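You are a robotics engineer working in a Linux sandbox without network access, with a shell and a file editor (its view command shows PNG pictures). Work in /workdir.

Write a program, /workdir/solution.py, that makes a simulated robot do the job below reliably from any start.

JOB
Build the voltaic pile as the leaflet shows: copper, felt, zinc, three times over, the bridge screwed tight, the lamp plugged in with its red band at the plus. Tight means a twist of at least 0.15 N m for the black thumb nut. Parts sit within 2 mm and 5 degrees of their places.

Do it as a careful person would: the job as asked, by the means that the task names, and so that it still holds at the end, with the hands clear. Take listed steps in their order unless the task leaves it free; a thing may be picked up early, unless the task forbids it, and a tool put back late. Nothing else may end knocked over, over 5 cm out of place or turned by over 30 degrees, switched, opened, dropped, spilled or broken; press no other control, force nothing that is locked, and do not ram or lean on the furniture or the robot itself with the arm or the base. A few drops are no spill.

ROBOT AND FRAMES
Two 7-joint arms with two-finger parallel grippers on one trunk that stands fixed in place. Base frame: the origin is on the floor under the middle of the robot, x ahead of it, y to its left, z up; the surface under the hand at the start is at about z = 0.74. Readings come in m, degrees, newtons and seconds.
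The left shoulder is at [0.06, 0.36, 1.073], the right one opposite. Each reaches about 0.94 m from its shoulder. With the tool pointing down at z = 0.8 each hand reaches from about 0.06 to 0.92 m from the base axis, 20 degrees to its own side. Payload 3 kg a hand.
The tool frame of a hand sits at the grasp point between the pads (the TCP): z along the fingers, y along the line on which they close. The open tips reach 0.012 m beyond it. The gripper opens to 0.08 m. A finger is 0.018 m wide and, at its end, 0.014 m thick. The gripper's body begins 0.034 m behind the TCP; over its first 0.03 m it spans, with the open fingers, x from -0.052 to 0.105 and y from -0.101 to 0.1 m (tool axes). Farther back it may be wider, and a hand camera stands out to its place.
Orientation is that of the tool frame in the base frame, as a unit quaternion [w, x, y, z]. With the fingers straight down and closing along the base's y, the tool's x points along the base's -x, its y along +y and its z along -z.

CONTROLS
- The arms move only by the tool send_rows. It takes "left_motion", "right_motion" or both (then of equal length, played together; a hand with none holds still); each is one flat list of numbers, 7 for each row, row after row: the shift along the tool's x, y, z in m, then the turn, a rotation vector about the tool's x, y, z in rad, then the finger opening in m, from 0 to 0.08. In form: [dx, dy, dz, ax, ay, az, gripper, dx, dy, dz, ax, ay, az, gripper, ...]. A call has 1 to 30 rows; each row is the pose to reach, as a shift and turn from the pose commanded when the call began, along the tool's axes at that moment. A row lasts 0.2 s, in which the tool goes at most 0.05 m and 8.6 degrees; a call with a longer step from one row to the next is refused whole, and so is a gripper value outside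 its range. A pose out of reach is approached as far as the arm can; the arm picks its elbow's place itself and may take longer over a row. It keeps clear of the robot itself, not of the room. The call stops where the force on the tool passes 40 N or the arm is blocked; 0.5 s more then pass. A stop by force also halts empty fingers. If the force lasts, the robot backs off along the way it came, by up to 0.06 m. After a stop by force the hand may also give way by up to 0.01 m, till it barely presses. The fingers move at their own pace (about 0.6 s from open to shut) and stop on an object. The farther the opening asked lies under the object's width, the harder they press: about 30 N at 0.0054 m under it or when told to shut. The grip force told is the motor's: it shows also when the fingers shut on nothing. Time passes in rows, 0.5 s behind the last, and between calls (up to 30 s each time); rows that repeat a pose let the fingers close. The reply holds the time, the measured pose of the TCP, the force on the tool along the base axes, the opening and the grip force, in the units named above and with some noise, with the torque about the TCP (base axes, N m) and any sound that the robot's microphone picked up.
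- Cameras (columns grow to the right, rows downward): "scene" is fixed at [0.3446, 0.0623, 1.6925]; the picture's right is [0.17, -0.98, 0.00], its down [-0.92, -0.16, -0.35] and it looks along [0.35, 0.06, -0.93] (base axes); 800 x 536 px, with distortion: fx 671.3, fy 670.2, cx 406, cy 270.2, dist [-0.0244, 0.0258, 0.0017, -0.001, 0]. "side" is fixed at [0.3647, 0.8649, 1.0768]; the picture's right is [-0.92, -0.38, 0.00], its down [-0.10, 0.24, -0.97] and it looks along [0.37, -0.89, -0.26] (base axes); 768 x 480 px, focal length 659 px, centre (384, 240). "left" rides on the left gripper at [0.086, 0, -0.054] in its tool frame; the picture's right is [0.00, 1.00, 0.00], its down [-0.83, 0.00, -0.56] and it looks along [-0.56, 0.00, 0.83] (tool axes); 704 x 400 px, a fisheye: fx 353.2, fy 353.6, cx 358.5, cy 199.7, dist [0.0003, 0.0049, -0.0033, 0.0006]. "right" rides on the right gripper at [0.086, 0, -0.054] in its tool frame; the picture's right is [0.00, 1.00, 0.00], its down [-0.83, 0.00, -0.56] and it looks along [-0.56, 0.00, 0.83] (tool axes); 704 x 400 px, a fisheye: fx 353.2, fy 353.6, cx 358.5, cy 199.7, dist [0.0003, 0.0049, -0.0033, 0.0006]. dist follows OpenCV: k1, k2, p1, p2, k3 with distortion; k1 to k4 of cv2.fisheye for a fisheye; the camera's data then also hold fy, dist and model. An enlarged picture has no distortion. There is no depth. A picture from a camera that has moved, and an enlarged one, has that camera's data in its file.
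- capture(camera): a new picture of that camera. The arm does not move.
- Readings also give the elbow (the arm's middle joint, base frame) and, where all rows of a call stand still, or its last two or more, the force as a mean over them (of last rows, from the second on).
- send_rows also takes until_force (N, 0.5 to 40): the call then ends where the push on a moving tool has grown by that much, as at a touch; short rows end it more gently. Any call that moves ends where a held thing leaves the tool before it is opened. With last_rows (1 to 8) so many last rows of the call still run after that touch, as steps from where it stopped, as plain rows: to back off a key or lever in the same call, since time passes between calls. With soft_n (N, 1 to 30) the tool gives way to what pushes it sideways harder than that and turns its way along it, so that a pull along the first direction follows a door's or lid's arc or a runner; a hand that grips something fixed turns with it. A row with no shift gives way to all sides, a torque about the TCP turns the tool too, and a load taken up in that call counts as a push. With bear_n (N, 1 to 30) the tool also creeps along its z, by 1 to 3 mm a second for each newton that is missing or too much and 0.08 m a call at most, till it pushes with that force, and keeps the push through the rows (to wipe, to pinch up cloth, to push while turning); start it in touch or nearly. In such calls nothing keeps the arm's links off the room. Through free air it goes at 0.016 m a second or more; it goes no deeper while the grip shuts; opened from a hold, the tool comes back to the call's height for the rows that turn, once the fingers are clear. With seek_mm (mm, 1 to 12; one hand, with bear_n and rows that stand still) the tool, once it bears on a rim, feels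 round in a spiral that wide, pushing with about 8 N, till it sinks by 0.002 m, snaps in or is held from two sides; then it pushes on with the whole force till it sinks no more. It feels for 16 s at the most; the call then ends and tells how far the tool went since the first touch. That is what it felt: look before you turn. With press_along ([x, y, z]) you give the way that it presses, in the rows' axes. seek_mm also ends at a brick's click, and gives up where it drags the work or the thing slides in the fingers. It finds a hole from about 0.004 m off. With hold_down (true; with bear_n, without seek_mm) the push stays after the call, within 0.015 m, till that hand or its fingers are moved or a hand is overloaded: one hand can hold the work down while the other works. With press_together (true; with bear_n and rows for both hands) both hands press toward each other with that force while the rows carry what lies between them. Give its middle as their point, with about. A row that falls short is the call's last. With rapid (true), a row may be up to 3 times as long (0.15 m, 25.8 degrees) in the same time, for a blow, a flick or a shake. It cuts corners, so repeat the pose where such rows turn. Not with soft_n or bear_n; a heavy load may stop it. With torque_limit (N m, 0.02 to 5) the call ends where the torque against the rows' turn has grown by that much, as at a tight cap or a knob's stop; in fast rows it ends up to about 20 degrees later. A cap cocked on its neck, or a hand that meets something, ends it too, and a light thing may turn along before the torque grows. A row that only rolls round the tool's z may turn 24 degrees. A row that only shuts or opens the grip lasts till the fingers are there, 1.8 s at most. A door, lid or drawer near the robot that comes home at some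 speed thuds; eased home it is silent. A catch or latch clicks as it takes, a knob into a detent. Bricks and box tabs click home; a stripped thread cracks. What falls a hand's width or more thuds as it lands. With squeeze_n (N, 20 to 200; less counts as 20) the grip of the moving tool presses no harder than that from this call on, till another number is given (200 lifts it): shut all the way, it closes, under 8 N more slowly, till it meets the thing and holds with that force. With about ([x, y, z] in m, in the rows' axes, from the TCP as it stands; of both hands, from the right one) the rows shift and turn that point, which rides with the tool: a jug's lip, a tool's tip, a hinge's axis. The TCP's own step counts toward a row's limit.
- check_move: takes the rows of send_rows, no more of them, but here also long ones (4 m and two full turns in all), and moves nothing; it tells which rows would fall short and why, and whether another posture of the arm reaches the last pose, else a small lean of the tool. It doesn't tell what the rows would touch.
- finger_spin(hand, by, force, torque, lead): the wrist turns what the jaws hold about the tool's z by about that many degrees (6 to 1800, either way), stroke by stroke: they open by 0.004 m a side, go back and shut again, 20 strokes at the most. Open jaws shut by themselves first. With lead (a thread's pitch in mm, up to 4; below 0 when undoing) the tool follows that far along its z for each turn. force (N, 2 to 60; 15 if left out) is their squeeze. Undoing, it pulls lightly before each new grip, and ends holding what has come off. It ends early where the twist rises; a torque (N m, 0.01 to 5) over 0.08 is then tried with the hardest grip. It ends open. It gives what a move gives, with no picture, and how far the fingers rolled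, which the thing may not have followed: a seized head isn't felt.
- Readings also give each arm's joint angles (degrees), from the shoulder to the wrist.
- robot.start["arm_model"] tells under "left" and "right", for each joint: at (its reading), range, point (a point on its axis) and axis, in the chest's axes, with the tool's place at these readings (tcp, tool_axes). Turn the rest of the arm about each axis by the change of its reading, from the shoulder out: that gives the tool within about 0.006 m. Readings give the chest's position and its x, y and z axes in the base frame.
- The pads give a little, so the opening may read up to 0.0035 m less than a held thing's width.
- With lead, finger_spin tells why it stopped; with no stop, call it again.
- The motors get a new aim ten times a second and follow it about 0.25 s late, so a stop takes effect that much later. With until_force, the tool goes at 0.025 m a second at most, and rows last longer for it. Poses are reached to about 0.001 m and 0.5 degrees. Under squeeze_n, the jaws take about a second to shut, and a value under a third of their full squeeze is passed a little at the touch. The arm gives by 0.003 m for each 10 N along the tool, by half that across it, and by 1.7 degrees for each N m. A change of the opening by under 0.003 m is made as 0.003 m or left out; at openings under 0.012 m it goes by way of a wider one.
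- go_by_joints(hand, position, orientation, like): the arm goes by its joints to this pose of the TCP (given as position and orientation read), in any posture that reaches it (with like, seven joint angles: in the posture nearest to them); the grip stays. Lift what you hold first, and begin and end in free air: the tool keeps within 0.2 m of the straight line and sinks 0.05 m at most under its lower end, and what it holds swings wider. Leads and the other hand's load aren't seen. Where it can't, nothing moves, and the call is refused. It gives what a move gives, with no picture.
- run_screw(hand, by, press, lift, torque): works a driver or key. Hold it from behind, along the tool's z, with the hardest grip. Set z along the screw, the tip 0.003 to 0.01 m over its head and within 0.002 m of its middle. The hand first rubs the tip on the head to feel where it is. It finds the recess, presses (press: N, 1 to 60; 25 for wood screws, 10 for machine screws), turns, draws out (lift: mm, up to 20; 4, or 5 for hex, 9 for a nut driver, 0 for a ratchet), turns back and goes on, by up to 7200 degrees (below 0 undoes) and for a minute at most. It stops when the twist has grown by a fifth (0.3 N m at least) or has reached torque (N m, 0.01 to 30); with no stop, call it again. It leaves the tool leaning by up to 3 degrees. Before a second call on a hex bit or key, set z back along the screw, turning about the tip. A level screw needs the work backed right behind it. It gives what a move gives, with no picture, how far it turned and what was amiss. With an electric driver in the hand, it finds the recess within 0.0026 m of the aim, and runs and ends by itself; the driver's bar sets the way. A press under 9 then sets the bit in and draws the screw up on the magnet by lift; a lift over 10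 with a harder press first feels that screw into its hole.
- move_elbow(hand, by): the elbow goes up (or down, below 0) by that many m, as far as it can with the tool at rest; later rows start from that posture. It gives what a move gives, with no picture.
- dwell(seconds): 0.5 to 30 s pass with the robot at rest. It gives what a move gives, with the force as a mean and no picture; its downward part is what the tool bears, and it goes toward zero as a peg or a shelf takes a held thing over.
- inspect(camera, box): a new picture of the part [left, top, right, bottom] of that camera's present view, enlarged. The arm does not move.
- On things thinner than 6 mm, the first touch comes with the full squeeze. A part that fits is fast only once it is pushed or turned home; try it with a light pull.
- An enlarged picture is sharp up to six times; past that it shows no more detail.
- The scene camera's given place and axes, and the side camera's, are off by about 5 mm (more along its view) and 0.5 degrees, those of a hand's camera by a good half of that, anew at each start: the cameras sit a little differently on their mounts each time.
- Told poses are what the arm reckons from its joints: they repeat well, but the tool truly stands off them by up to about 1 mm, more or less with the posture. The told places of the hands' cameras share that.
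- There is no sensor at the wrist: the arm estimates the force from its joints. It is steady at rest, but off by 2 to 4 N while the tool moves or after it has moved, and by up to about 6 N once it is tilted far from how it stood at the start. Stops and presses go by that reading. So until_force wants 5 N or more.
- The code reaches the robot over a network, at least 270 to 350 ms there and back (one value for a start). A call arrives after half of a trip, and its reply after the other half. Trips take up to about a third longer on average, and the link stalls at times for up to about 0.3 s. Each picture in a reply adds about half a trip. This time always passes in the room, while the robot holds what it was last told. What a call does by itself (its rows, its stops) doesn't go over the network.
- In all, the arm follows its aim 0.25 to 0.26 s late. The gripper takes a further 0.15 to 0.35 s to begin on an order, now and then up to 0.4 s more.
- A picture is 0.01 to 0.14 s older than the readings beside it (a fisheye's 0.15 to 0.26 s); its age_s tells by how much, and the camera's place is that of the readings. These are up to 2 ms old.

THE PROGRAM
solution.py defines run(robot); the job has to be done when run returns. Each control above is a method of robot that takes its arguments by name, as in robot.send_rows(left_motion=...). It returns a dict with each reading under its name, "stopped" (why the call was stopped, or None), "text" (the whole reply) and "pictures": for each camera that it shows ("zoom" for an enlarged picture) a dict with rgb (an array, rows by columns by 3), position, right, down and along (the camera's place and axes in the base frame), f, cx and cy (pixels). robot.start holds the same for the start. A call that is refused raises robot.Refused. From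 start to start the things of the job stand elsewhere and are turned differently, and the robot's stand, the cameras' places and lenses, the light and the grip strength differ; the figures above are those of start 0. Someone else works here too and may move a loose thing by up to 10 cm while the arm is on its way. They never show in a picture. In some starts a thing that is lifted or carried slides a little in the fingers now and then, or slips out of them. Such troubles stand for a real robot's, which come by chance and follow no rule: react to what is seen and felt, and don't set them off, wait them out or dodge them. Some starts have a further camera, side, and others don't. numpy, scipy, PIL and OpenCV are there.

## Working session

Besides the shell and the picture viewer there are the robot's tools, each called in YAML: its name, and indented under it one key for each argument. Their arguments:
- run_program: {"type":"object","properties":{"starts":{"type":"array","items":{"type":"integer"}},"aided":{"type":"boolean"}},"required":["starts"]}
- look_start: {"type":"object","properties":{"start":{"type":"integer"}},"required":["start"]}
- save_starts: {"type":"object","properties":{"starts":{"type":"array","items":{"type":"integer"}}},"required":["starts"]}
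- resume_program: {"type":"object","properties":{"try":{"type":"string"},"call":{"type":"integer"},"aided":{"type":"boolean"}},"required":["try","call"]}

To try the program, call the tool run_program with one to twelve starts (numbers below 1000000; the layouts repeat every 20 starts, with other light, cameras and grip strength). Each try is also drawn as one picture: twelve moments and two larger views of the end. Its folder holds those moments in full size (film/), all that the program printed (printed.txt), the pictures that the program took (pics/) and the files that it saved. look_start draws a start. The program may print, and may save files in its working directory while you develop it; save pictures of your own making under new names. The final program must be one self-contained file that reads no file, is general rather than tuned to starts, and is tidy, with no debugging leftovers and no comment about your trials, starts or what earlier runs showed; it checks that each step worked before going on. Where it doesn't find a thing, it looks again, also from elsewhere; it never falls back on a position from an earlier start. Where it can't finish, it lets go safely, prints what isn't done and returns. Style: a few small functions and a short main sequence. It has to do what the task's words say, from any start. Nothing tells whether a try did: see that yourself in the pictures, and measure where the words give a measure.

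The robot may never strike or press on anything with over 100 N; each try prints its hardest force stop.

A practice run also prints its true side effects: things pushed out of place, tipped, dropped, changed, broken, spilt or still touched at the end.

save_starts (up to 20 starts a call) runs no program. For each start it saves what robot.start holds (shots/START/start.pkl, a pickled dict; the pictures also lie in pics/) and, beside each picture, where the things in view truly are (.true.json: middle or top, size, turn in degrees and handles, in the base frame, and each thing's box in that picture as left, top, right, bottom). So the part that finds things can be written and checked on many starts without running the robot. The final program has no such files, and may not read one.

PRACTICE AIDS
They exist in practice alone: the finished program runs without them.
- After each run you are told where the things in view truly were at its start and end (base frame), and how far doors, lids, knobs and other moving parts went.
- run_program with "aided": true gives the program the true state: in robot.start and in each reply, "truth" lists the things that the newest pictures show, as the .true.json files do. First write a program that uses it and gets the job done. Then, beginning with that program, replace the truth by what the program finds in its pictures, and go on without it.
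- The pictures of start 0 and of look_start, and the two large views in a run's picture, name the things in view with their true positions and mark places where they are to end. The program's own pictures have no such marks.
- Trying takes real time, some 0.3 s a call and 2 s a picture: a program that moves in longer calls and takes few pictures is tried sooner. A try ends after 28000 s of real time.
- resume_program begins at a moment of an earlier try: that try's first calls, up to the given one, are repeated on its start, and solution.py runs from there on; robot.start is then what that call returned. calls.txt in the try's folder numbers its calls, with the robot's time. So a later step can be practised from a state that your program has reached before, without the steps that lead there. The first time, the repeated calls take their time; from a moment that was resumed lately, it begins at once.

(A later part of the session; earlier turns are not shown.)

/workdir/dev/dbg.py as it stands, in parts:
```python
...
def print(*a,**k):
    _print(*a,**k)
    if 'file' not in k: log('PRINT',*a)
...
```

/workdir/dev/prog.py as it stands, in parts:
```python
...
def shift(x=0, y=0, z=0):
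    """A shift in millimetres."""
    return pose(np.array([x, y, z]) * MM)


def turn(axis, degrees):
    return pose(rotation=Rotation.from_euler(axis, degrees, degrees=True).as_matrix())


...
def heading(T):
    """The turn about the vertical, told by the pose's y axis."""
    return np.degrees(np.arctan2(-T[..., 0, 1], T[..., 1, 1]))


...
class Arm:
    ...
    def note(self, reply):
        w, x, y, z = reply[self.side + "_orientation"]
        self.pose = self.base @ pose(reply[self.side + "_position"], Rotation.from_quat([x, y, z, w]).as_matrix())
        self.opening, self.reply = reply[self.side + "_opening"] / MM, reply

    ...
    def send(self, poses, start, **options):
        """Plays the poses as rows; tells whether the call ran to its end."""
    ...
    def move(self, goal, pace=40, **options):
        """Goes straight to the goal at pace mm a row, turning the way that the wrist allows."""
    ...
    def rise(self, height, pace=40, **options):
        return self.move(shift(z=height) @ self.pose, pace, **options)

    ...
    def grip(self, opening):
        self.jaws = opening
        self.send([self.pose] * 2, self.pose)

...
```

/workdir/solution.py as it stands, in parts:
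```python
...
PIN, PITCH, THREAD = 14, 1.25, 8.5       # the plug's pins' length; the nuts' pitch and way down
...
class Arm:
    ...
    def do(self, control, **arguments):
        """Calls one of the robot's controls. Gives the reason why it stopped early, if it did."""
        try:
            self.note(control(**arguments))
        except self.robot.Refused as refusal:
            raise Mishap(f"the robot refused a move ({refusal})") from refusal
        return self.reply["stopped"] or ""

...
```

run_program:
  starts: [1233,2240,2241,2242,2243,2244,2245,2246,2247,2248,2249]

```text
start 1233: the program ran to its end; ended at 1222 s after 378 calls; force stops 0; side effects: none; picture: runs/069_start1233/film.png
truly, at the start (base frame, m): pile stand middle [0.594, 0.029, 0.78], turned -156.0 degrees; copper disc middle [0.747, 0.318, 0.759], turned -83.0 degrees; felt disc middle [0.604, 0.299, 0.76], turned -83.0 degrees; zinc disc middle [0.623, -0.171, 0.759], turned -88.0 degrees; copper disc middle [0.614, 0.224, 0.759], turned -83.0 degrees; felt disc middle [0.767, -0.166, 0.76], turned -88.0 degrees; zinc disc middle [0.685, 0.233, 0.759], turned -83.0 degrees; copper disc middle [0.695, -0.168, 0.759], turned -88.0 degrees; felt disc middle [0.757, 0.242, 0.76], turned -83.0 degrees; zinc disc middle [0.675, 0.308, 0.759], turned -83.0 degrees; brass bridge middle [0.747, -0.235, 0.759], turned 2.0 degrees; black thumb nut middle [0.764, -0.288, 0.755], turned -88.0 degrees; black thumb nut middle [0.689, -0.291, 0.755], turned -88.0 degrees; lamp plug middle [0.54, -0.282, 0.75], turned -86.0 degrees; fittings board middle [0.697, -0.221, 0.753], turned -88.0 degrees; disc board middle [0.68, 0.271, 0.75], turned -83.0 degrees
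truly, at the end (base frame, m): pile stand middle [0.593, 0.029, 0.78], turned -156.0 degrees; copper disc middle [0.649, 0.054, 0.767], turned -104.0 degrees; felt disc middle [0.649, 0.054, 0.786], turned -105.0 degrees; zinc disc middle [0.65, 0.054, 0.804], turned -61.0 degrees; copper disc middle [0.649, 0.054, 0.795], turned -83.0 degrees; felt disc middle [0.65, 0.054, 0.799], turned -48.0 degrees; zinc disc middle [0.65, 0.054, 0.777], turned -91.0 degrees; copper disc middle [0.65, 0.054, 0.781], turned -60.0 degrees; felt disc middle [0.649, 0.054, 0.772], turned -91.0 degrees; zinc disc middle [0.649, 0.054, 0.791], turned -96.0 degrees; brass bridge middle [0.616, 0.039, 0.809], turned 24.0 degrees; black thumb nut middle [0.65, 0.054, 0.818], turned 6.0 degrees; black thumb nut middle [0.582, 0.024, 0.818], turned 76.0 degrees; lamp plug middle [0.522, -0.003, 0.771], turned -156.0 degrees; orange t-shirt middle [0.639, 0.597, 0.771], its own corners (two of the hem, then the upper outer ends) [[0.671, 0.608, 0.749], [0.645, 0.615, 0.741], [0.581, 0.683, 0.741], [0.666, 0.497, 0.742]], the middle of its top edge [0.595, 0.58, 0.742], 21% lying open; disc board middle [0.68, 0.271, 0.75], turned -83.0 degrees
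The pile is built.

start 2240: the program ran to its end; ended at 1258 s after 365 calls; force stops 0; side effects: none; picture: runs/069_start2240/film.png
truly, at the start (base frame, m): pile stand middle [0.664, 0.131, 0.78], turned 117.0 degrees; copper disc middle [0.813, 0.395, 0.759], turned -87.0 degrees; felt disc middle [0.669, 0.388, 0.76], turned -87.0 degrees; zinc disc middle [0.663, -0.072, 0.759], turned -90.0 degrees; copper disc middle [0.672, 0.312, 0.759], turned -87.0 degrees; felt disc middle [0.807, -0.072, 0.76], turned -90.0 degrees; zinc disc middle [0.744, 0.315, 0.759], turned -87.0 degrees; copper disc middle [0.735, -0.072, 0.759], turned -90.0 degrees; felt disc middle [0.816, 0.319, 0.76], turned -87.0 degrees; zinc disc middle [0.741, 0.391, 0.759], turned -87.0 degrees; brass bridge middle [0.785, -0.14, 0.759], turned 0.0 degrees; black thumb nut middle [0.778, -0.191, 0.755], turned 160.0 degrees; black thumb nut middle [0.695, -0.187, 0.755], turned -34.0 degrees; lamp plug middle [0.599, -0.166, 0.75], turned 176.0 degrees; fittings board middle [0.735, -0.125, 0.753], turned -90.0 degrees; disc board middle [0.742, 0.353, 0.75], turned -87.0 degrees
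truly, at the end (base frame, m): pile stand middle [0.664, 0.131, 0.78], turned 117.0 degrees; copper disc middle [0.692, 0.075, 0.781], turned -110.0 degrees; felt disc middle [0.692, 0.076, 0.772], turned -115.0 degrees; zinc disc middle [0.692, 0.076, 0.805], turned -69.0 degrees; copper disc middle [0.692, 0.075, 0.767], turned -103.0 degrees; felt disc middle [0.692, 0.075, 0.8], turned -49.0 degrees; zinc disc middle [0.692, 0.075, 0.791], turned -99.0 degrees; copper disc middle [0.692, 0.076, 0.795], turned -65.0 degrees; felt disc middle [0.692, 0.075, 0.786], turned -110.0 degrees; zinc disc middle [0.692, 0.075, 0.777], turned -109.0 degrees; brass bridge middle [0.676, 0.108, 0.809], turned 117.0 degrees; black thumb nut middle [0.692, 0.075, 0.818], turned -79.0 degrees; black thumb nut middle [0.658, 0.141, 0.818], turned 93.0 degrees; lamp plug middle [0.628, 0.2, 0.771], turned 117.0 degrees
The pile is built.

start 2241: the program ran to its end; ended at 1559 s after 426 calls; force stops 0; side effects: none; picture: runs/069_start2241/film.png
truly, at the start (base frame, m): pile stand middle [0.568, 0.141, 0.78], turned -29.0 degrees; copper disc middle [0.695, 0.385, 0.759], turned -91.0 degrees; felt disc middle [0.551, 0.388, 0.76], turned -91.0 degrees; zinc disc middle [0.562, -0.077, 0.759], turned -89.0 degrees; copper disc middle [0.55, 0.312, 0.759], turned -91.0 degrees; felt disc middle [0.706, -0.074, 0.76], turned -89.0 degrees; zinc disc middle [0.622, 0.31, 0.759], turned -91.0 degrees; copper disc middle [0.634, -0.075, 0.759], turned -89.0 degrees; felt disc middle [0.694, 0.309, 0.76], turned -91.0 degrees; zinc disc middle [0.623, 0.386, 0.759], turned -91.0 degrees; brass bridge middle [0.686, -0.142, 0.759], turned 1.0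 degrees; black thumb nut middle [0.69, -0.185, 0.755], turned 144.0 degrees; black thumb nut middle [0.611, -0.195, 0.755], turned 13.0 degrees; lamp plug middle [0.467, -0.128, 0.75], turned -96.0 degrees; disc board middle [0.623, 0.348, 0.75], turned -91.0 degrees; fittings board middle [0.635, -0.128, 0.753], turned -89.0 degrees
truly, at the end (base frame, m): pile stand middle [0.567, 0.141, 0.78], turned -29.0 degrees; copper disc middle [0.513, 0.171, 0.795], turned -112.0 degrees; felt disc middle [0.514, 0.171, 0.786], turned -118.0 degrees; zinc disc middle [0.514, 0.171, 0.791], turned -79.0 degrees; copper disc middle [0.513, 0.171, 0.781], turned -114.0 degrees; felt disc middle [0.513, 0.17, 0.8], turned -50.0 degrees; zinc disc middle [0.513, 0.171, 0.777], turned -117.0 degrees; copper disc middle [0.513, 0.171, 0.767], turned -71.0 degrees; felt disc middle [0.513, 0.171, 0.772], turned -120.0 degrees; zinc disc middle [0.513, 0.171, 0.805], turned -128.0 degrees; brass bridge middle [0.545, 0.152, 0.809], turned -30.0 degrees; black thumb nut middle [0.578, 0.135, 0.818], turned -56.0 degrees; black thumb nut middle [0.513, 0.171, 0.818], turned 136.0 degrees; lamp plug middle [0.635, 0.102, 0.771], turned -29.0 degrees; disc board middle [0.623, 0.348, 0.75], turned -91.0 degrees; orange t-shirt middle [0.589, 0.697, 0.771], its own corners (two of the hem, then the upper outer ends) [[0.621, 0.708, 0.749], [0.595, 0.715, 0.741], [0.531, 0.783, 0.741], [0.616, 0.597, 0.742]], the middle of its top edge [0.545, 0.68, 0.742], 21% lying open
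Step 10: the part slipped out of the fingers.
The pile is built.

start 2242: the program ran to its end; ended at 1235 s after 360 calls; force stops 0; side effects: none; picture: runs/069_start2242/film.png
truly, at the start (base frame, m): pile stand middle [0.668, -0.012, 0.78], turned -105.0 degrees; copper disc middle [0.767, 0.249, 0.759], turned -93.0 degrees; felt disc middle [0.623, 0.256, 0.76], turned -93.0 degrees; zinc disc middle [0.613, -0.222, 0.759], turned -90.0 degrees; copper disc middle [0.62, 0.18, 0.759], turned -93.0 degrees; felt disc middle [0.757, -0.222, 0.76], turned -90.0 degrees; zinc disc middle [0.692, 0.177, 0.759], turned -93.0 degrees; copper disc middle [0.685, -0.222, 0.759], turned -90.0 degrees; felt disc middle [0.764, 0.173, 0.76], turned -93.0 degrees; zinc disc middle [0.695, 0.252, 0.759], turned -93.0 degrees; brass bridge middle [0.735, -0.29, 0.759], turned 0.0 degrees; black thumb nut middle [0.75, -0.344, 0.755], turned -90.0 degrees; black thumb nut middle [0.688, -0.352, 0.755], turned -152.0 degrees; lamp plug middle [0.535, -0.289, 0.75], turned -23.0 degrees; fittings board middle [0.685, -0.275, 0.753], turned -90.0 degrees; disc board middle [0.693, 0.214, 0.75], turned -93.0 degrees
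truly, at the end (base frame, m): pile stand middle [0.667, -0.013, 0.78], turned -106.0 degrees; copper disc middle [0.684, 0.047, 0.795], turned -130.0 degrees; felt disc middle [0.684, 0.046, 0.786], turned -118.0 degrees; zinc disc middle [0.684, 0.047, 0.791], turned -79.0 degrees; copper disc middle [0.684, 0.047, 0.781], turned -100.0 degrees; felt disc middle [0.684, 0.047, 0.772], turned -73.0 degrees; zinc disc middle [0.684, 0.046, 0.777], turned -111.0 degrees; copper disc middle [0.684, 0.047, 0.767], turned -70.0 degrees; felt disc middle [0.684, 0.047, 0.8], turned -129.0 degrees; zinc disc middle [0.684, 0.047, 0.805], turned -107.0 degrees; brass bridge middle [0.673, 0.011, 0.809], turned 74.0 degrees; black thumb nut middle [0.664, -0.024, 0.818], turned 48.0 degrees; black thumb nut middle [0.684, 0.047, 0.818], turned -11.0 degrees; lamp plug middle [0.646, -0.088, 0.771], turned -106.0 degrees; orange t-shirt middle [0.639, 0.547, 0.771], its own corners (two of the hem, then the upper outer ends) [[0.671, 0.558, 0.749], [0.645, 0.565, 0.741], [0.581, 0.633, 0.741], [0.666, 0.447, 0.742]], the middle of its top edge [0.595, 0.53, 0.742], 21% lying open; fittings board middle [0.685, -0.275, 0.753], turned -90.0 degrees
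The pile is built.

start 2243: the program ran to its end; ended at 1249 s after 379 calls; force stops 0; side effects: none; picture: runs/069_start2243/film.png
truly, at the start (base frame, m): pile stand middle [0.658, 0.083, 0.78], turned 71.0 degrees; copper disc middle [0.752, 0.356, 0.759], turned -92.0 degrees; felt disc middle [0.608, 0.36, 0.76], turned -92.0 degrees; zinc disc middle [0.622, -0.127, 0.759], turned -86.0 degrees; copper disc middle [0.606, 0.284, 0.759], turned -92.0 degrees; felt disc middle [0.765, -0.117, 0.76], turned -86.0 degrees; zinc disc middle [0.678, 0.282, 0.759], turned -92.0 degrees; copper disc middle [0.693, -0.122, 0.759], turned -86.0 degrees; felt disc middle [0.75, 0.28, 0.76], turned -92.0 degrees; zinc disc middle [0.68, 0.358, 0.759], turned -92.0 degrees; brass bridge middle [0.748, -0.186, 0.759], turned 4.0 degrees; black thumb nut middle [0.767, -0.239, 0.755], turned -86.0 degrees; black thumb nut middle [0.649, -0.254, 0.755], turned 70.0 degrees; lamp plug middle [0.532, -0.215, 0.75], turned 119.0 degrees; fittings board middle [0.697, -0.175, 0.753], turned -86.0 degrees; disc board middle [0.679, 0.32, 0.75], turned -92.0 degrees
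truly, at the end (base frame, m): pile stand middle [0.657, 0.083, 0.78], turned 71.0 degrees; copper disc middle [0.636, 0.025, 0.794], turned -119.0 degrees; felt disc middle [0.636, 0.025, 0.772], turned -125.0 degrees; zinc disc middle [0.636, 0.024, 0.804], turned -71.0 degrees; copper disc middle [0.636, 0.025, 0.767], turned -49.0 degrees; felt disc middle [0.636, 0.024, 0.799], turned -58.0 degrees; zinc disc middle [0.636, 0.025, 0.791], turned -125.0 degrees; copper disc middle [0.637, 0.024, 0.781], turned -66.0 degrees; felt disc middle [0.636, 0.025, 0.786], turned -118.0 degrees; zinc disc middle [0.636, 0.025, 0.777], turned -125.0 degrees; brass bridge middle [0.649, 0.059, 0.809], turned 71.0 degrees; black thumb nut middle [0.636, 0.025, 0.818], turned -11.0 degrees; black thumb nut middle [0.661, 0.094, 0.818], turned -113.0 degrees; lamp plug middle [0.683, 0.157, 0.771], turned 71.0 degrees; orange t-shirt middle [0.639, 0.647, 0.771], its own corners (two of the hem, then the upper outer ends) [[0.671, 0.658, 0.749], [0.645, 0.665, 0.741], [0.581, 0.733, 0.741], [0.666, 0.547, 0.742]], the middle of its top edge [0.595, 0.63, 0.742], 21% lying open; disc board middle [0.679, 0.32, 0.75], turned -92.0 degrees
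Step 1: the part slipped out of the fingers.
The pile is built.

start 2244: the program ran to its end; ended at 1272 s after 394 calls; force stops 1, the hardest at 40 N; side effects: none; picture: runs/069_start2244/film.png
truly, at the start (base frame, m): pile stand middle [0.633, 0.207, 0.78], turned -3.0 degrees; copper disc middle [0.697, 0.456, 0.759], turned -90.0 degrees; felt disc middle [0.553, 0.456, 0.76], turned -90.0 degrees; zinc disc middle [0.56, -0.025, 0.759], turned -90.0 degrees; copper disc middle [0.554, 0.38, 0.759], turned -90.0 degrees; felt disc middle [0.704, -0.026, 0.76], turned -90.0 degrees; zinc disc middle [0.626, 0.38, 0.759], turned -90.0 degrees; copper disc middle [0.632, -0.025, 0.759], turned -90.0 degrees; felt disc middle [0.698, 0.38, 0.76], turned -90.0 degrees; zinc disc middle [0.625, 0.456, 0.759], turned -90.0 degrees; brass bridge middle [0.681, -0.094, 0.759], turned 0.0 degrees; black thumb nut middle [0.734, -0.143, 0.755], turned 130.0 degrees; black thumb nut middle [0.664, -0.138, 0.755], turned 33.0 degrees; lamp plug middle [0.495, -0.091, 0.75], turned -119.0 degrees; fittings board middle [0.632, -0.078, 0.753], turned -90.0 degrees; disc board middle [0.626, 0.418, 0.75], turned -90.0 degrees
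truly, at the end (base frame, m): pile stand middle [0.632, 0.207, 0.78], turned -3.0 degrees; copper disc middle [0.571, 0.21, 0.78], turned -121.0 degrees; felt disc middle [0.571, 0.21, 0.785], turned -122.0 degrees; zinc disc middle [0.571, 0.209, 0.79], turned -78.0 degrees; copper disc middle [0.57, 0.21, 0.794], turned -116.0 degrees; felt disc middle [0.57, 0.21, 0.799], turned -103.0 degrees; zinc disc middle [0.571, 0.209, 0.804], turned -117.0 degrees; copper disc middle [0.57, 0.21, 0.767], turned -74.0 degrees; felt disc middle [0.571, 0.21, 0.772], turned -110.0 degrees; zinc disc middle [0.571, 0.209, 0.777], turned -111.0 degrees; brass bridge middle [0.607, 0.207, 0.809], turned -3.0 degrees; black thumb nut middle [0.644, 0.206, 0.818], turned 26.0 degrees; black thumb nut middle [0.57, 0.21, 0.817], turned 46.0 degrees; lamp plug middle [0.71, 0.203, 0.771], turned -3.0 degrees; disc board middle [0.626, 0.418, 0.75], turned -90.0 degrees; orange t-shirt middle [0.589, 0.747, 0.771], its own corners (two of the hem, then the upper outer ends) [[0.621, 0.758, 0.749], [0.595, 0.765, 0.741], [0.531, 0.833, 0.741], [0.616, 0.647, 0.742]], the middle of its top edge [0.545, 0.73, 0.742], 21% lying open
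The pile is built.

start 2245: the program ran to its end; ended at 1206 s after 370 calls; force stops 0; side effects: none; picture: runs/069_start2245/film.png
truly, at the start (base frame, m): pile stand middle [0.6, -0.015, 0.78], turned -20.0 degrees; copper disc middle [0.757, 0.238, 0.759], turned -90.0 degrees; felt disc middle [0.613, 0.238, 0.76], turned -90.0 degrees; zinc disc middle [0.613, -0.222, 0.759], turned -90.0 degrees; copper disc middle [0.613, 0.162, 0.759], turned -90.0 degrees; felt disc middle [0.757, -0.222, 0.76], turned -90.0 degrees; zinc disc middle [0.685, 0.162, 0.759], turned -90.0 degrees; copper disc middle [0.685, -0.222, 0.759], turned -90.0 degrees; felt disc middle [0.757, 0.162, 0.76], turned -90.0 degrees; zinc disc middle [0.685, 0.238, 0.759], turned -90.0 degrees; brass bridge middle [0.735, -0.29, 0.759], turned 0.0 degrees; black thumb nut middle [0.787, -0.35, 0.755], turned -112.0 degrees; black thumb nut middle [0.591, -0.351, 0.755], turned -30.0 degrees; lamp plug middle [0.535, -0.247, 0.75], turned 141.0 degrees; disc board middle [0.685, 0.2, 0.75], turned -90.0 degrees; fittings board middle [0.685, -0.275, 0.753], turned -90.0 degrees
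truly, at the end (base frame, m): pile stand middle [0.599, -0.015, 0.78], turned -20.0 degrees; copper disc middle [0.541, 0.007, 0.795], turned -126.0 degrees; felt disc middle [0.541, 0.006, 0.772], turned -105.0 degrees; zinc disc middle [0.541, 0.007, 0.791], turned -60.0 degrees; copper disc middle [0.541, 0.007, 0.767], turned -104.0 degrees; felt disc middle [0.542, 0.006, 0.786], turned -57.0 degrees; zinc disc middle [0.541, 0.006, 0.777], turned -111.0 degrees; copper disc middle [0.541, 0.007, 0.781], turned -61.0 degrees; felt disc middle [0.541, 0.006, 0.8], turned -124.0 degrees; zinc disc middle [0.541, 0.006, 0.804], turned -120.0 degrees; brass bridge middle [0.576, -0.007, 0.809], turned 160.0 degrees; black thumb nut middle [0.61, -0.019, 0.818], turned 73.0 degrees; black thumb nut middle [0.541, 0.006, 0.818], turned 75.0 degrees; lamp plug middle [0.672, -0.042, 0.771], turned -20.0 degrees; orange t-shirt middle [0.639, 0.547, 0.771], its own corners (two of the hem, then the upper outer ends) [[0.671, 0.558, 0.749], [0.645, 0.565, 0.741], [0.581, 0.633, 0.741], [0.666, 0.447, 0.742]], the middle of its top edge [0.595, 0.53, 0.742], 21% lying open; fittings board middle [0.685, -0.275, 0.753], turned -90.0 degrees
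The pile is built.

start 2246: the program ran to its end; ended at 1230 s after 371 calls; force stops 0; side effects: none; picture: runs/069_start2246/film.png
truly, at the start (base frame, m): pile stand middle [0.62, 0.088, 0.78], turned 59.0 degrees; copper disc middle [0.742, 0.363, 0.759], turned -93.0 degrees; felt disc middle [0.599, 0.37, 0.76], turned -93.0 degrees; zinc disc middle [0.613, -0.122, 0.759], turned -90.0 degrees; copper disc middle [0.595, 0.294, 0.759], turned -93.0 degrees; felt disc middle [0.757, -0.122, 0.76], turned -90.0 degrees; zinc disc middle [0.667, 0.291, 0.759], turned -93.0 degrees; copper disc middle [0.685, -0.122, 0.759], turned -90.0 degrees; felt disc middle [0.738, 0.287, 0.76], turned -93.0 degrees; zinc disc middle [0.671, 0.366, 0.759], turned -93.0 degrees; brass bridge middle [0.735, -0.19, 0.759], turned 0.0 degrees; black thumb nut middle [0.778, -0.251, 0.755], turned 91.0 degrees; black thumb nut middle [0.675, -0.244, 0.755], turned -90.0 degrees; lamp plug middle [0.535, -0.122, 0.75], turned 162.0 degrees; fittings board middle [0.685, -0.175, 0.753], turned -90.0 degrees; disc board middle [0.669, 0.328, 0.75], turned -93.0 degrees
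truly, at the end (base frame, m): pile stand middle [0.619, 0.088, 0.78], turned 59.0 degrees; copper disc middle [0.588, 0.034, 0.78], turned -127.0 degrees; felt disc middle [0.588, 0.035, 0.772], turned -126.0 degrees; zinc disc middle [0.588, 0.035, 0.79], turned -83.0 degrees; copper disc middle [0.588, 0.035, 0.767], turned -114.0 degrees; felt disc middle [0.588, 0.035, 0.799], turned -63.0 degrees; zinc disc middle [0.588, 0.034, 0.777], turned -118.0 degrees; copper disc middle [0.588, 0.034, 0.794], turned -62.0 degrees; felt disc middle [0.588, 0.035, 0.785], turned -120.0 degrees; zinc disc middle [0.588, 0.035, 0.804], turned -117.0 degrees; brass bridge middle [0.607, 0.065, 0.809], turned 59.0 degrees; black thumb nut middle [0.625, 0.098, 0.818], turned -36.0 degrees; black thumb nut middle [0.588, 0.034, 0.817], turned -94.0 degrees; lamp plug middle [0.659, 0.155, 0.771], turned 59.0 degrees; disc board middle [0.669, 0.328, 0.75], turned -93.0 degrees; orange t-shirt middle [0.639, 0.647, 0.771], its own corners (two of the hem, then the upper outer ends) [[0.671, 0.658, 0.749], [0.645, 0.665, 0.741], [0.581, 0.733, 0.741], [0.666, 0.547, 0.742]], the middle of its top edge [0.595, 0.63, 0.742], 21% lying open
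The pile is built.

start 2247: the program ran to its end; ended at 1175 s after 376 calls; force stops 0; side effects: none; picture: runs/069_start2247/film.png
truly, at the start (base frame, m): pile stand middle [0.746, -0.031, 0.78], turned 46.0 degrees; copper disc middle [0.794, 0.27, 0.759], turned -81.0 degrees; felt disc middle [0.652, 0.247, 0.76], turned -81.0 degrees; zinc disc middle [0.675, -0.223, 0.759], turned -94.0 degrees; copper disc middle [0.664, 0.172, 0.759], turned -81.0 degrees; felt disc middle [0.818, -0.233, 0.76], turned -94.0 degrees; zinc disc middle [0.735, 0.183, 0.759], turned -81.0 degrees; copper disc middle [0.746, -0.228, 0.759], turned -94.0 degrees; felt disc middle [0.806, 0.195, 0.76], turned -81.0 degrees; zinc disc middle [0.723, 0.258, 0.759], turned -81.0 degrees; brass bridge middle [0.792, -0.299, 0.759], turned -4.0 degrees; black thumb nut middle [0.778, -0.363, 0.755], turned 174.0 degrees; black thumb nut middle [0.728, -0.349, 0.755], turned -94.0 degrees; lamp plug middle [0.606, -0.344, 0.751], turned 180.0 degrees; fittings board middle [0.743, -0.281, 0.753], turned -94.0 degrees; disc board middle [0.729, 0.221, 0.75], turned -81.0 degrees
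truly, at the end (base frame, m): pile stand middle [0.712, -0.046, 0.78], turned 44.0 degrees; copper disc middle [0.668, -0.09, 0.795], turned -100.0 degrees; felt disc middle [0.668, -0.09, 0.786], turned -99.0 degrees; zinc disc middle [0.667, -0.09, 0.805], turned -71.0 degrees; copper disc middle [0.668, -0.09, 0.781], turned -142.0 degrees; felt disc middle [0.668, -0.089, 0.772], turned -71.0 degrees; zinc disc middle [0.667, -0.09, 0.777], turned -97.0 degrees; copper disc middle [0.668, -0.09, 0.767], turned -73.0 degrees; felt disc middle [0.668, -0.089, 0.8], turned -94.0 degrees; zinc disc middle [0.668, -0.089, 0.791], turned -105.0 degrees; brass bridge middle [0.694, -0.065, 0.809], turned 44.0 degrees; black thumb nut middle [0.667, -0.09, 0.818], turned -59.0 degrees; black thumb nut middle [0.721, -0.038, 0.818], turned 52.0 degrees; lamp plug middle [0.768, 0.008, 0.771], turned 44.0 degrees; orange t-shirt middle [0.689, 0.547, 0.771], its own corners (two of the hem, then the upper outer ends) [[0.721, 0.558, 0.749], [0.695, 0.565, 0.741], [0.631, 0.633, 0.741], [0.716, 0.447, 0.742]], the middle of its top edge [0.645, 0.53, 0.742], 21% lying open
Step 4: the part slipped out of the fingers.
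The pile is built.

start 2248: the program ran to its end; ended at 1228 s after 379 calls; force stops 0; side effects: none; picture: runs/069_start2248/film.png
truly, at the start (base frame, m): pile stand middle [0.643, 0.107, 0.78], turned -16.0 degrees; copper disc middle [0.687, 0.403, 0.759], turned -78.0 degrees; felt disc middle [0.546, 0.373, 0.76], turned -78.0 degrees; zinc disc middle [0.563, -0.072, 0.759], turned -90.0 degrees; copper disc middle [0.562, 0.299, 0.759], turned -78.0 degrees; felt disc middle [0.707, -0.072, 0.76], turned -90.0 degrees; zinc disc middle [0.632, 0.314, 0.759], turned -78.0 degrees; copper disc middle [0.635, -0.072, 0.759], turned -90.0 degrees; felt disc middle [0.703, 0.329, 0.76], turned -78.0 degrees; zinc disc middle [0.617, 0.388, 0.759], turned -78.0 degrees; brass bridge middle [0.685, -0.14, 0.759], turned 0.0 degrees; black thumb nut middle [0.683, -0.19, 0.755], turned -122.0 degrees; black thumb nut middle [0.625, -0.194, 0.755], turned -90.0 degrees; lamp plug middle [0.496, -0.091, 0.75], turned -159.0 degrees; disc board middle [0.625, 0.351, 0.75], turned -78.0 degrees; fittings board middle [0.635, -0.125, 0.753], turned -90.0 degrees
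truly, at the end (base frame, m): pile stand middle [0.641, 0.107, 0.78], turned -17.0 degrees; copper disc middle [0.583, 0.126, 0.795], turned -111.0 degrees; felt disc middle [0.582, 0.126, 0.772], turned -118.0 degrees; zinc disc middle [0.582, 0.126, 0.805], turned -63.0 degrees; copper disc middle [0.583, 0.126, 0.781], turned -99.0 degrees; felt disc middle [0.582, 0.126, 0.8], turned -46.0 degrees; zinc disc middle [0.581, 0.126, 0.791], turned -108.0 degrees; copper disc middle [0.582, 0.126, 0.767], turned -71.0 degrees; felt disc middle [0.583, 0.126, 0.786], turned -114.0 degrees; zinc disc middle [0.582, 0.126, 0.777], turned -118.0 degrees; brass bridge middle [0.617, 0.115, 0.809], turned 163.0 degrees; black thumb nut middle [0.653, 0.104, 0.818], turned 39.0 degrees; black thumb nut middle [0.582, 0.126, 0.818], turned 9.0 degrees; lamp plug middle [0.716, 0.084, 0.771], turned -17.0 degrees; disc board middle [0.625, 0.351, 0.75], turned -78.0 degrees; orange t-shirt middle [0.589, 0.697, 0.771], its own corners (two of the hem, then the upper outer ends) [[0.621, 0.708, 0.749], [0.595, 0.715, 0.741], [0.531, 0.783, 0.741], [0.616, 0.597, 0.742]], the middle of its top edge [0.545, 0.68, 0.742], 21% lying open
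The pile is built.

start 2249: the program ran to its end; ended at 1340 s after 418 calls; force stops 0; side effects: none; picture: runs/069_start2249/film.png
truly, at the start (base frame, m): pile stand middle [0.738, 0.151, 0.78], turned 144.0 degrees; copper disc middle [0.807, 0.463, 0.759], turned -87.0 degrees; felt disc middle [0.664, 0.455, 0.76], turned -87.0 degrees; zinc disc middle [0.663, -0.022, 0.759], turned -90.0 degrees; copper disc middle [0.668, 0.38, 0.759], turned -87.0 degrees; felt disc middle [0.807, -0.022, 0.76], turned -90.0 degrees; zinc disc middle [0.739, 0.383, 0.759], turned -87.0 degrees; copper disc middle [0.735, -0.022, 0.759], turned -90.0 degrees; felt disc middle [0.811, 0.387, 0.76], turned -87.0 degrees; zinc disc middle [0.735, 0.459, 0.759], turned -87.0 degrees; brass bridge middle [0.785, -0.09, 0.759], turned 0.0 degrees; black thumb nut middle [0.807, -0.129, 0.755], turned 17.0 degrees; black thumb nut middle [0.707, -0.111, 0.755], turned 12.0 degrees; lamp plug middle [0.581, -0.066, 0.75], turned -168.0 degrees; fittings board middle [0.735, -0.075, 0.753], turned -90.0 degrees; disc board middle [0.737, 0.421, 0.75], turned -87.0 degrees
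truly, at the end (base frame, m): pile stand middle [0.738, 0.151, 0.78], turned 144.0 degrees; copper disc middle [0.787, 0.114, 0.78], turned -114.0 degrees; felt disc middle [0.787, 0.115, 0.772], turned -119.0 degrees; zinc disc middle [0.787, 0.115, 0.79], turned -82.0 degrees; copper disc middle [0.787, 0.115, 0.767], turned -113.0 degrees; felt disc middle [0.788, 0.114, 0.799], turned -124.0 degrees; zinc disc middle [0.787, 0.115, 0.777], turned -112.0 degrees; copper disc middle [0.787, 0.115, 0.794], turned -83.0 degrees; felt disc middle [0.787, 0.114, 0.785], turned -109.0 degrees; zinc disc middle [0.788, 0.115, 0.804], turned -111.0 degrees; brass bridge middle [0.759, 0.136, 0.809], turned -37.0 degrees; black thumb nut middle [0.728, 0.158, 0.818], turned -129.0 degrees; black thumb nut middle [0.788, 0.114, 0.817], turned 124.0 degrees; lamp plug middle [0.675, 0.198, 0.771], turned 144.0 degrees; disc board middle [0.737, 0.421, 0.75], turned -87.0 degrees
The pile is built.
```

```bash
cd /workdir; grep finger_spin runs/069_start2242/calls.txt | tr '\n' ';'; echo; grep -B1 -A3 finger_spin runs/069_start2242/calls.txt | tail -8; python3 - <<'E'
import pickle,glob,json
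f=glob.glob('/workdir/shots/*/pics/*right.true.json')[:1]
print(f); print(open(f[0]).read()[:700] if f else '')
E
cat dev/prog.py > solution.py; cat >> solution.py <<'E'


def run(robot):
    s = robot.start
    side = min(("left", "right"), key=lambda k: s[k + "_position"][2])
    sign = 1 if side == "left" else -1
    arm = Arm.__new__(Arm); arm.robot, arm.side, arm.sign = robot, side, sign
    arm.shoulder = np.array([0.06, 0.36 * sign, 1.073]); arm.base = np.eye(4); arm.load = None
    arm.note(s); arm.jaws = arm.opening
    start = arm.pose
    print(side, start[:3, 3], heading(start))

    def tz():
        return round(float(np.mean([robot.dwell(seconds=0.5)[side + "_ft_torque"][2] for _ in range(5)])), 3)

    def nuts():
        t = robot.capture(camera=side).get("truth")
        t = t if isinstance(t, list) else sum(t.values(), []) if isinstance(t, dict) else []
        return [{k: v for k, v in x.items() if k in ("middle", "turn", "turned", "turn_deg")} for x in t if isinstance(x, dict) and any(w in str(x.get("name")) for w in ("nut", "stand"))]

    for name, hand in (("stud", start), ("post", shift(20.4, 71.1) @ start)):
        if name == "post":
            arm.rise(30); arm.move(shift(z=30) @ hand); arm.move(hand, 5, until_force=10)
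        print(name, nuts())
        for k in range(4):
            t_open = tz()
            arm.grip(0); t0 = tz()
            arm.send([arm.pose @ turn("z", a) for a in (1, 2, 3, 4, 4)], arm.pose); t1 = tz()
            arm.grip(38); t2 = tz()
            print(name, k, "open", t_open, "shut", t0, "turned", t1, "released", t2, "held", round(t1 - t2, 3), nuts())
    arm.rise(40)
E
python3 -B -c "import solution"
```

```text
265 673.8 s finger_spin;267 726.9 s finger_spin;269 777.7 s finger_spin;271 796.6 s finger_spin;273 812.8 s finger_spin;275 828.5 s finger_spin;292 918.4 s finger_spin;294 971.8 s finger_spin;296 1023.0 s finger_spin;298 1037.8 s finger_spin;300 1076.6 s finger_spin;302 1091.4 s finger_spin;
298 1037.8 s finger_spin
299 1039.8 s send_rows
300 1076.6 s finger_spin
301 1078.7 s send_rows
302 1091.4 s finger_spin
303 1093.5 s send_rows
304 1093.9 s inspect
305 1098.5 s send_rows
['/workdir/shots/3/pics/000_right.true.json']
{"time_s": 0.0, "things": [{"name": "pile stand", "centre": [0.658, 0.083, 0.78], "size": [0.22, 0.12, 0.079], "yaw": 71.0, "tilt": 0, "foot_top_z": [0.74, 0.819], "box": [477, 101, 635, 236]}, {"name": "copper disc", "centre": [0.752, 0.356, 0.759], "size": [0.043, 0.043, 0.004], "yaw": -92.0, "tilt": 0, "foot_top_z": [0.757, 0.761], "box": [655, 219, 674, 240]}, {"name": "felt disc", "centre": [0.608, 0.36, 0.76], "size": [0.043, 0.043, 0.006], "yaw": -92.0, "tilt": 0, "foot_top_z": [0.757, 0.763], "box": [689, 145, 709, 173]}, {"name": "zinc disc", "centre": [0.622, -0.127, 0.759], "size": [0.043, 0.043, 0.004], "yaw": -86.0, "tilt": 0, "foot_top_z": [0.757, 0.761], "box": [399, 130, 439,
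```

```bash
cd /workdir; python3 - <<'E'
s=open('solution.py').read()
a=s.index('    def nuts():'); b=s.index('    for name, hand in (("stud"')
s=s[:a]+'''    def nuts():
        t = robot.capture(camera=side).get("truth")
        try:
            return [(x["name"][-5:], x["centre"][1], x["yaw"]) for x in t if "nut" in x["name"] or "stand" in x["name"]]
        except Exception:
            return str(t)[:200]

'''+s[b:]
open('solution.py','w').write(s)
E
python3 -B -c "import solution"
```

```text
(no output)
```

resume_program:
  try: "069_start2242"
  call: 302
  aided: true

```text
start 2242: the program ran to its end; ended at 1373 s after 198 calls; force stops 0; side effects: none; picture: runs/070_start2242/film.png
truly, at the start (base frame, m): pile stand middle [0.668, -0.012, 0.78], turned -105.0 degrees; copper disc middle [0.767, 0.249, 0.759], turned -93.0 degrees; felt disc middle [0.623, 0.256, 0.76], turned -93.0 degrees; zinc disc middle [0.613, -0.222, 0.759], turned -90.0 degrees; copper disc middle [0.62, 0.18, 0.759], turned -93.0 degrees; felt disc middle [0.757, -0.222, 0.76], turned -90.0 degrees; zinc disc middle [0.692, 0.177, 0.759], turned -93.0 degrees; copper disc middle [0.685, -0.222, 0.759], turned -90.0 degrees; felt disc middle [0.764, 0.173, 0.76], turned -93.0 degrees; zinc disc middle [0.695, 0.252, 0.759], turned -93.0 degrees; brass bridge middle [0.735, -0.29, 0.759], turned 0.0 degrees; black thumb nut middle [0.75, -0.344, 0.755], turned -90.0 degrees; black thumb nut middle [0.688, -0.352, 0.755], turned -152.0 degrees; lamp plug middle [0.535, -0.289, 0.75], turned -23.0 degrees; fittings board middle [0.685, -0.275, 0.753], turned -90.0 degrees; disc board middle [0.693, 0.214, 0.75], turned -93.0 degrees
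truly, at the end (base frame, m): pile stand middle [0.667, -0.013, 0.78], turned -106.0 degrees; copper disc middle [0.684, 0.047, 0.795], turned -130.0 degrees; felt disc middle [0.684, 0.047, 0.786], turned -118.0 degrees; zinc disc middle [0.684, 0.047, 0.791], turned -79.0 degrees; copper disc middle [0.683, 0.047, 0.781], turned -100.0 degrees; felt disc middle [0.684, 0.047, 0.772], turned -73.0 degrees; zinc disc middle [0.684, 0.047, 0.777], turned -111.0 degrees; copper disc middle [0.684, 0.047, 0.767], turned -70.0 degrees; felt disc middle [0.683, 0.047, 0.8], turned -129.0 degrees; zinc disc middle [0.683, 0.047, 0.805], turned -107.0 degrees; brass bridge middle [0.673, 0.012, 0.809], turned 74.0 degrees; black thumb nut middle [0.664, -0.024, 0.818], turned 47.0 degrees; black thumb nut middle [0.684, 0.047, 0.818], turned -15.0 degrees; lamp plug middle [0.535, -0.289, 0.75], turned -23.0 degrees; disc board middle [0.693, 0.215, 0.75], turned -93.0 degrees; voltaic pile leaflet middle [0.952, 0.011, 0.873], turned -90.0 degrees
right [ 0.6648 -0.0226  0.8252] 61.4363310391775
stud [('stand', -0.013, -106.0), ('b nut', -0.024, 48.0), ('b nut', 0.047, -11.0)]
stud 0 open 0.148 shut 0.194 turned 0.126 released 0.106 held 0.02 [('stand', -0.013, -106.0), ('b nut', -0.024, 48.0), ('b nut', 0.047, -11.0)]
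stud 1 open 0.112 shut 0.12 turned 0.09 released 0.1 held -0.01 [('stand', -0.013, -106.0), ('b nut', -0.024, 47.0), ('b nut', 0.047, -11.0)]
stud 2 open 0.104 shut 0.078 turned 0.138 released 0.144 held -0.006 [('stand', -0.013, -106.0), ('b nut', -0.024, 47.0), ('b nut', 0.047, -11.0)]
stud 3 open 0.146 shut 0.122 turned 0.16 released 0.096 held 0.064 [('stand', -0.013, -106.0), ('b nut', -0.024, 47.0), ('b nut', 0.047, -11.0)]
post [('stand', -0.013, -106.0), ('b nut', -0.024, 47.0), ('b nut', 0.047, -11.0)]
post 0 open 0.162 shut 0.1 turned 0.138 released 0.072 held 0.066 [('stand', -0.013, -106.0), ('b nut', -0.024, 47.0), ('b nut', 0.047, -12.0)]
post 1 open 0.072 shut 0.16 turned 0.07 released 0.01 held 0.06 [('stand', -0.013, -106.0), ('b nut', -0.024, 47.0), ('b nut', 0.047, -13.0)]
post 2 open 0.008 shut 0.068 turned 0.026 released -0.034 held 0.06 [('stand', -0.013, -106.0), ('b nut', -0.024, 47.0), ('b nut', 0.047, -14.0)]
post 3 open -0.034 shut -0.024 turned 0.006 released -0.054 held 0.06 [('stand', -0.013, -106.0), ('b nut', -0.024, 47.0), ('b nut', 0.047, -15.0)]
```

```bash
cd /workdir; python3 - <<'E'
s=open('solution.py').read()
a=s.index('    for name, hand in (("stud"')
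s=s[:a]+'''    print([x for x in robot.capture(camera=side).get("truth") if "nut" in x["name"]])
    for name, hand in (("post", shift(20.4, 71.1) @ start), ("stud", start)):
        arm.rise(30); arm.move(shift(z=30) @ hand); arm.move(hand, 5, until_force=10)
        print(name, nuts())
        for limit in (0.1, 0.15, 0.15, 0.2, 0.25, 0.3, 0.4):
            arm.move(hand)
            arm.grip(0); g = arm.reply[side + "_grasp_force"]; h0 = heading(arm.pose); t0 = arm.reply[side + "_ft_torque"][2]
            arm.send([arm.pose @ turn("z", a) for a in np.arange(1, 21) * 1.5], arm.pose, torque_limit=limit)
            st = arm.reply["stopped"]; t1 = arm.reply[side + "_ft_torque"][2]; h1 = heading(arm.pose)
            arm.grip(38); t2 = arm.reply[side + "_ft_torque"][2]
            print(name, "limit", limit, "grip", g, "hand", round(h1 - h0, 1), "tz", t0, t1, t2, (st or "")[:110], [n[2] for n in nuts()])
    arm.rise(40)
'''
open('solution.py','w').write(s)
E
python3 -B -c "import solution"
```

```text
(no output)
```

resume_program:
  try: "069_start2242"
  call: 302
  aided: true

```text
start 2242: the program ran to its end; ended at 1232 s after 80 calls; force stops 0; side effects: none; picture: runs/071_start2242/film.png
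truly, at the start (base frame, m): pile stand middle [0.668, -0.012, 0.78], turned -105.0 degrees; copper disc middle [0.767, 0.249, 0.759], turned -93.0 degrees; felt disc middle [0.623, 0.256, 0.76], turned -93.0 degrees; zinc disc middle [0.613, -0.222, 0.759], turned -90.0 degrees; copper disc middle [0.62, 0.18, 0.759], turned -93.0 degrees; felt disc middle [0.757, -0.222, 0.76], turned -90.0 degrees; zinc disc middle [0.692, 0.177, 0.759], turned -93.0 degrees; copper disc middle [0.685, -0.222, 0.759], turned -90.0 degrees; felt disc middle [0.764, 0.173, 0.76], turned -93.0 degrees; zinc disc middle [0.695, 0.252, 0.759], turned -93.0 degrees; brass bridge middle [0.735, -0.29, 0.759], turned 0.0 degrees; black thumb nut middle [0.75, -0.344, 0.755], turned -90.0 degrees; black thumb nut middle [0.688, -0.352, 0.755], turned -152.0 degrees; lamp plug middle [0.535, -0.289, 0.75], turned -23.0 degrees; fittings board middle [0.685, -0.275, 0.753], turned -90.0 degrees; disc board middle [0.693, 0.214, 0.75], turned -93.0 degrees
truly, at the end (base frame, m): pile stand middle [0.667, -0.013, 0.78], turned -106.0 degrees; copper disc middle [0.684, 0.047, 0.795], turned -130.0 degrees; felt disc middle [0.684, 0.046, 0.786], turned -118.0 degrees; zinc disc middle [0.684, 0.047, 0.791], turned -79.0 degrees; copper disc middle [0.684, 0.046, 0.781], turned -100.0 degrees; felt disc middle [0.684, 0.047, 0.772], turned -73.0 degrees; zinc disc middle [0.684, 0.046, 0.777], turned -111.0 degrees; copper disc middle [0.684, 0.047, 0.767], turned -70.0 degrees; felt disc middle [0.684, 0.047, 0.8], turned -130.0 degrees; zinc disc middle [0.684, 0.047, 0.805], turned -107.0 degrees; brass bridge middle [0.674, 0.011, 0.809], turned 74.0 degrees; black thumb nut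 middle [0.664, -0.024, 0.818], turned 44.0 degrees; black thumb nut middle [0.684, 0.047, 0.818], turned -14.0 degrees; lamp plug middle [0.535, -0.289, 0.75], turned -23.0 degrees; disc board middle [0.693, 0.215, 0.75], turned -93.0 degrees; fittings board middle [0.685, -0.275, 0.753], turned -90.0 degrees
'tilt': 0, 'foot_top_z': [0.811, 0.825]}]
post [('stand', -0.013, -106.0), ('b nut', -0.024, 48.0), ('b nut', 0.047, -11.0)]
post limit 0.1 grip 23.7 hand -0.6 tz 0.22 0.07 0.14 stopped in row 2 (right hand): the torque grew by the amount asked; the commanded pose is now the measured one [-106.0, 48.0, -11.0]
post limit 0.15 grip 23.4 hand -0.7 tz 0.19 -0.11 0.11 stopped in row 2 (right hand): the torque grew by the amount asked; the commanded pose is now the measured one [-106.0, 48.0, -11.0]
post limit 0.15 grip 23.5 hand -0.7 tz 0.16 -0.04 0.05 stopped in row 2 (right hand): the torque grew by the amount asked; the commanded pose is now the measured one [-106.0, 48.0, -11.0]
post limit 0.2 grip 24.0 hand -1.2 tz 0.13 0.04 0.13 stopped in row 3 (right hand): the torque grew by the amount asked; the commanded pose is now the measured one [-106.0, 48.0, -11.0]
post limit 0.25 grip 23.8 hand -5.9 tz 0.12 0.14 0.12 stopped in row 5 (right hand): the torque grew by the amount asked; the commanded pose is now the measured one [-106.0, 48.0, -11.0]
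post limit 0.3 grip 24.0 hand -4.1 tz 0.14 0.11 0.12 stopped in row 4 (right hand): the torque grew by the amount asked; the commanded pose is now the measured one [-106.0, 48.0, -12.0]
post limit 0.4 grip 23.7 hand -29.8 tz 0.07 0.31 0.11  [-106.0, 48.0, -14.0]
stud [('stand', -0.013, -106.0), ('b nut', -0.024, 48.0), ('b nut', 0.047, -14.0)]
stud limit 0.1 grip 24.1 hand -0.3 tz 0.19 0.17 0.14 stopped in row 2 (right hand): the torque grew by the amount asked; the commanded pose is now the measured one [-106.0, 48.0, -14.0]
stud limit 0.15 grip 23.8 hand -0.5 tz 0.02 -0.08 0.04 stopped in row 2 (right hand): the torque grew by the amount asked; the commanded pose is now the measured one [-106.0, 48.0, -14.0]
stud limit 0.15 grip 24.5 hand -0.4 tz -0.04 -0.1 -0.01 stopped in row 3 (right hand): the torque grew by the amount asked; the commanded pose is now the measured one [-106.0, 48.0, -14.0]
stud limit 0.2 grip 24.2 hand -0.4 tz 0.02 -0.15 0.02 stopped in row 2 (right hand): the torque grew by the amount asked; the commanded pose is now the measured one [-106.0, 48.0, -14.0]
stud limit 0.25 grip 24.0 hand -12.7 tz -0.05 0.08 0.09 stopped in row 9 (right hand): the torque grew by the amount asked; the commanded pose is now the measured one [-106.0, 47.0, -14.0]
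stud limit 0.3 grip 23.7 hand -29.8 tz 0.07 0.19 0.14  [-106.0, 46.0, -14.0]
stud limit 0.4 grip 24.5 hand -29.8 tz -0.06 0.28 0.14  [-106.0, 44.0, -14.0]
```

```bash
cd /workdir; python3 - <<'E'
s=open('solution.py').read()
a=s.index('    print([x for x in robot.capture(camera=side)')
s=s[:a]+'''    for torque in (0.32, 0.32, 0.32, 0.4, 0.4, 0.4, 0.2, 0.2, 0.2):
        arm.move(start, 5, until_force=10)
        arm.do(robot.finger_spin, hand=side, by=720, force=40, torque=torque, lead=PITCH); arm.jaws = arm.opening
        print(torque, arm.reply.get("fingers rolled"), arm.reply["stopped"], [n[2] for n in nuts()])
    arm.rise(40)
'''
open('solution.py','w').write(s)
E
python3 -B -c "import solution"
```

```text
(no output)
```

resume_program:
  try: "069_start2242"
  call: 302
  aided: true

```text
start 2242: the program ran to its end; ended at 1538 s after 29 calls; force stops 0; side effects: none; picture: runs/072_start2242/film.png
truly, at the start (base frame, m): pile stand middle [0.668, -0.012, 0.78], turned -105.0 degrees; copper disc middle [0.767, 0.249, 0.759], turned -93.0 degrees; felt disc middle [0.623, 0.256, 0.76], turned -93.0 degrees; zinc disc middle [0.613, -0.222, 0.759], turned -90.0 degrees; copper disc middle [0.62, 0.18, 0.759], turned -93.0 degrees; felt disc middle [0.757, -0.222, 0.76], turned -90.0 degrees; zinc disc middle [0.692, 0.177, 0.759], turned -93.0 degrees; copper disc middle [0.685, -0.222, 0.759], turned -90.0 degrees; felt disc middle [0.764, 0.173, 0.76], turned -93.0 degrees; zinc disc middle [0.695, 0.252, 0.759], turned -93.0 degrees; brass bridge middle [0.735, -0.29, 0.759], turned 0.0 degrees; black thumb nut middle [0.75, -0.344, 0.755], turned -90.0 degrees; black thumb nut middle [0.688, -0.352, 0.755],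 turned -152.0 degrees; lamp plug middle [0.535, -0.289, 0.75], turned -23.0 degrees; fittings board middle [0.685, -0.275, 0.753], turned -90.0 degrees; disc board middle [0.693, 0.214, 0.75], turned -93.0 degrees
truly, at the end (base frame, m): pile stand middle [0.666, -0.016, 0.78], turned -114.0 degrees; copper disc middle [0.691, 0.04, 0.795], turned -139.0 degrees; felt disc middle [0.691, 0.039, 0.786], turned -126.0 degrees; zinc disc middle [0.692, 0.04, 0.791], turned -87.0 degrees; copper disc middle [0.691, 0.039, 0.781], turned -108.0 degrees; felt disc middle [0.692, 0.04, 0.772], turned -81.0 degrees; zinc disc middle [0.691, 0.039, 0.777], turned -119.0 degrees; copper disc middle [0.692, 0.04, 0.767], turned -78.0 degrees; felt disc middle [0.691, 0.04, 0.8], turned -139.0 degrees; zinc disc middle [0.691, 0.04, 0.805], turned -116.0 degrees; brass bridge middle [0.676, 0.007, 0.809], turned 65.0 degrees; black thumb nut middle [0.661, -0.027, 0.818], turned 21.0 degrees; black thumb nut middle [0.691, 0.04, 0.818], turned -18.0 degrees; lamp plug middle [0.535, -0.289, 0.75], turned -23.0 degrees; disc board middle [0.693, 0.215, 0.75], turned -93.0 degrees; fittings board middle [0.685, -0.275, 0.753], turned -90.0 degrees
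right [ 0.6648 -0.0226  0.8252] 61.4363310391775
0.32 720.0 None [-107.0, 40.0, -13.0]
0.32 590.0 the twist at the wrist rose to the torque asked for [-109.0, 35.0, -14.0]
0.32 691.0 None [-109.0, 32.0, -14.0]
0.4 720.0 None [-112.0, 26.0, -18.0]
0.4 720.0 None [-115.0, 22.0, -20.0]
0.4 581.0 None [-115.0, 20.0, -19.0]
0.2 2.0 the twist at the wrist rose to the torque asked for [-114.0, 21.0, -19.0]
0.2 2.0 the twist at the wrist rose to the torque asked for [-114.0, 21.0, -19.0]
0.2 2.0 the twist at the wrist rose to the torque asked for [-114.0, 21.0, -18.0]
```

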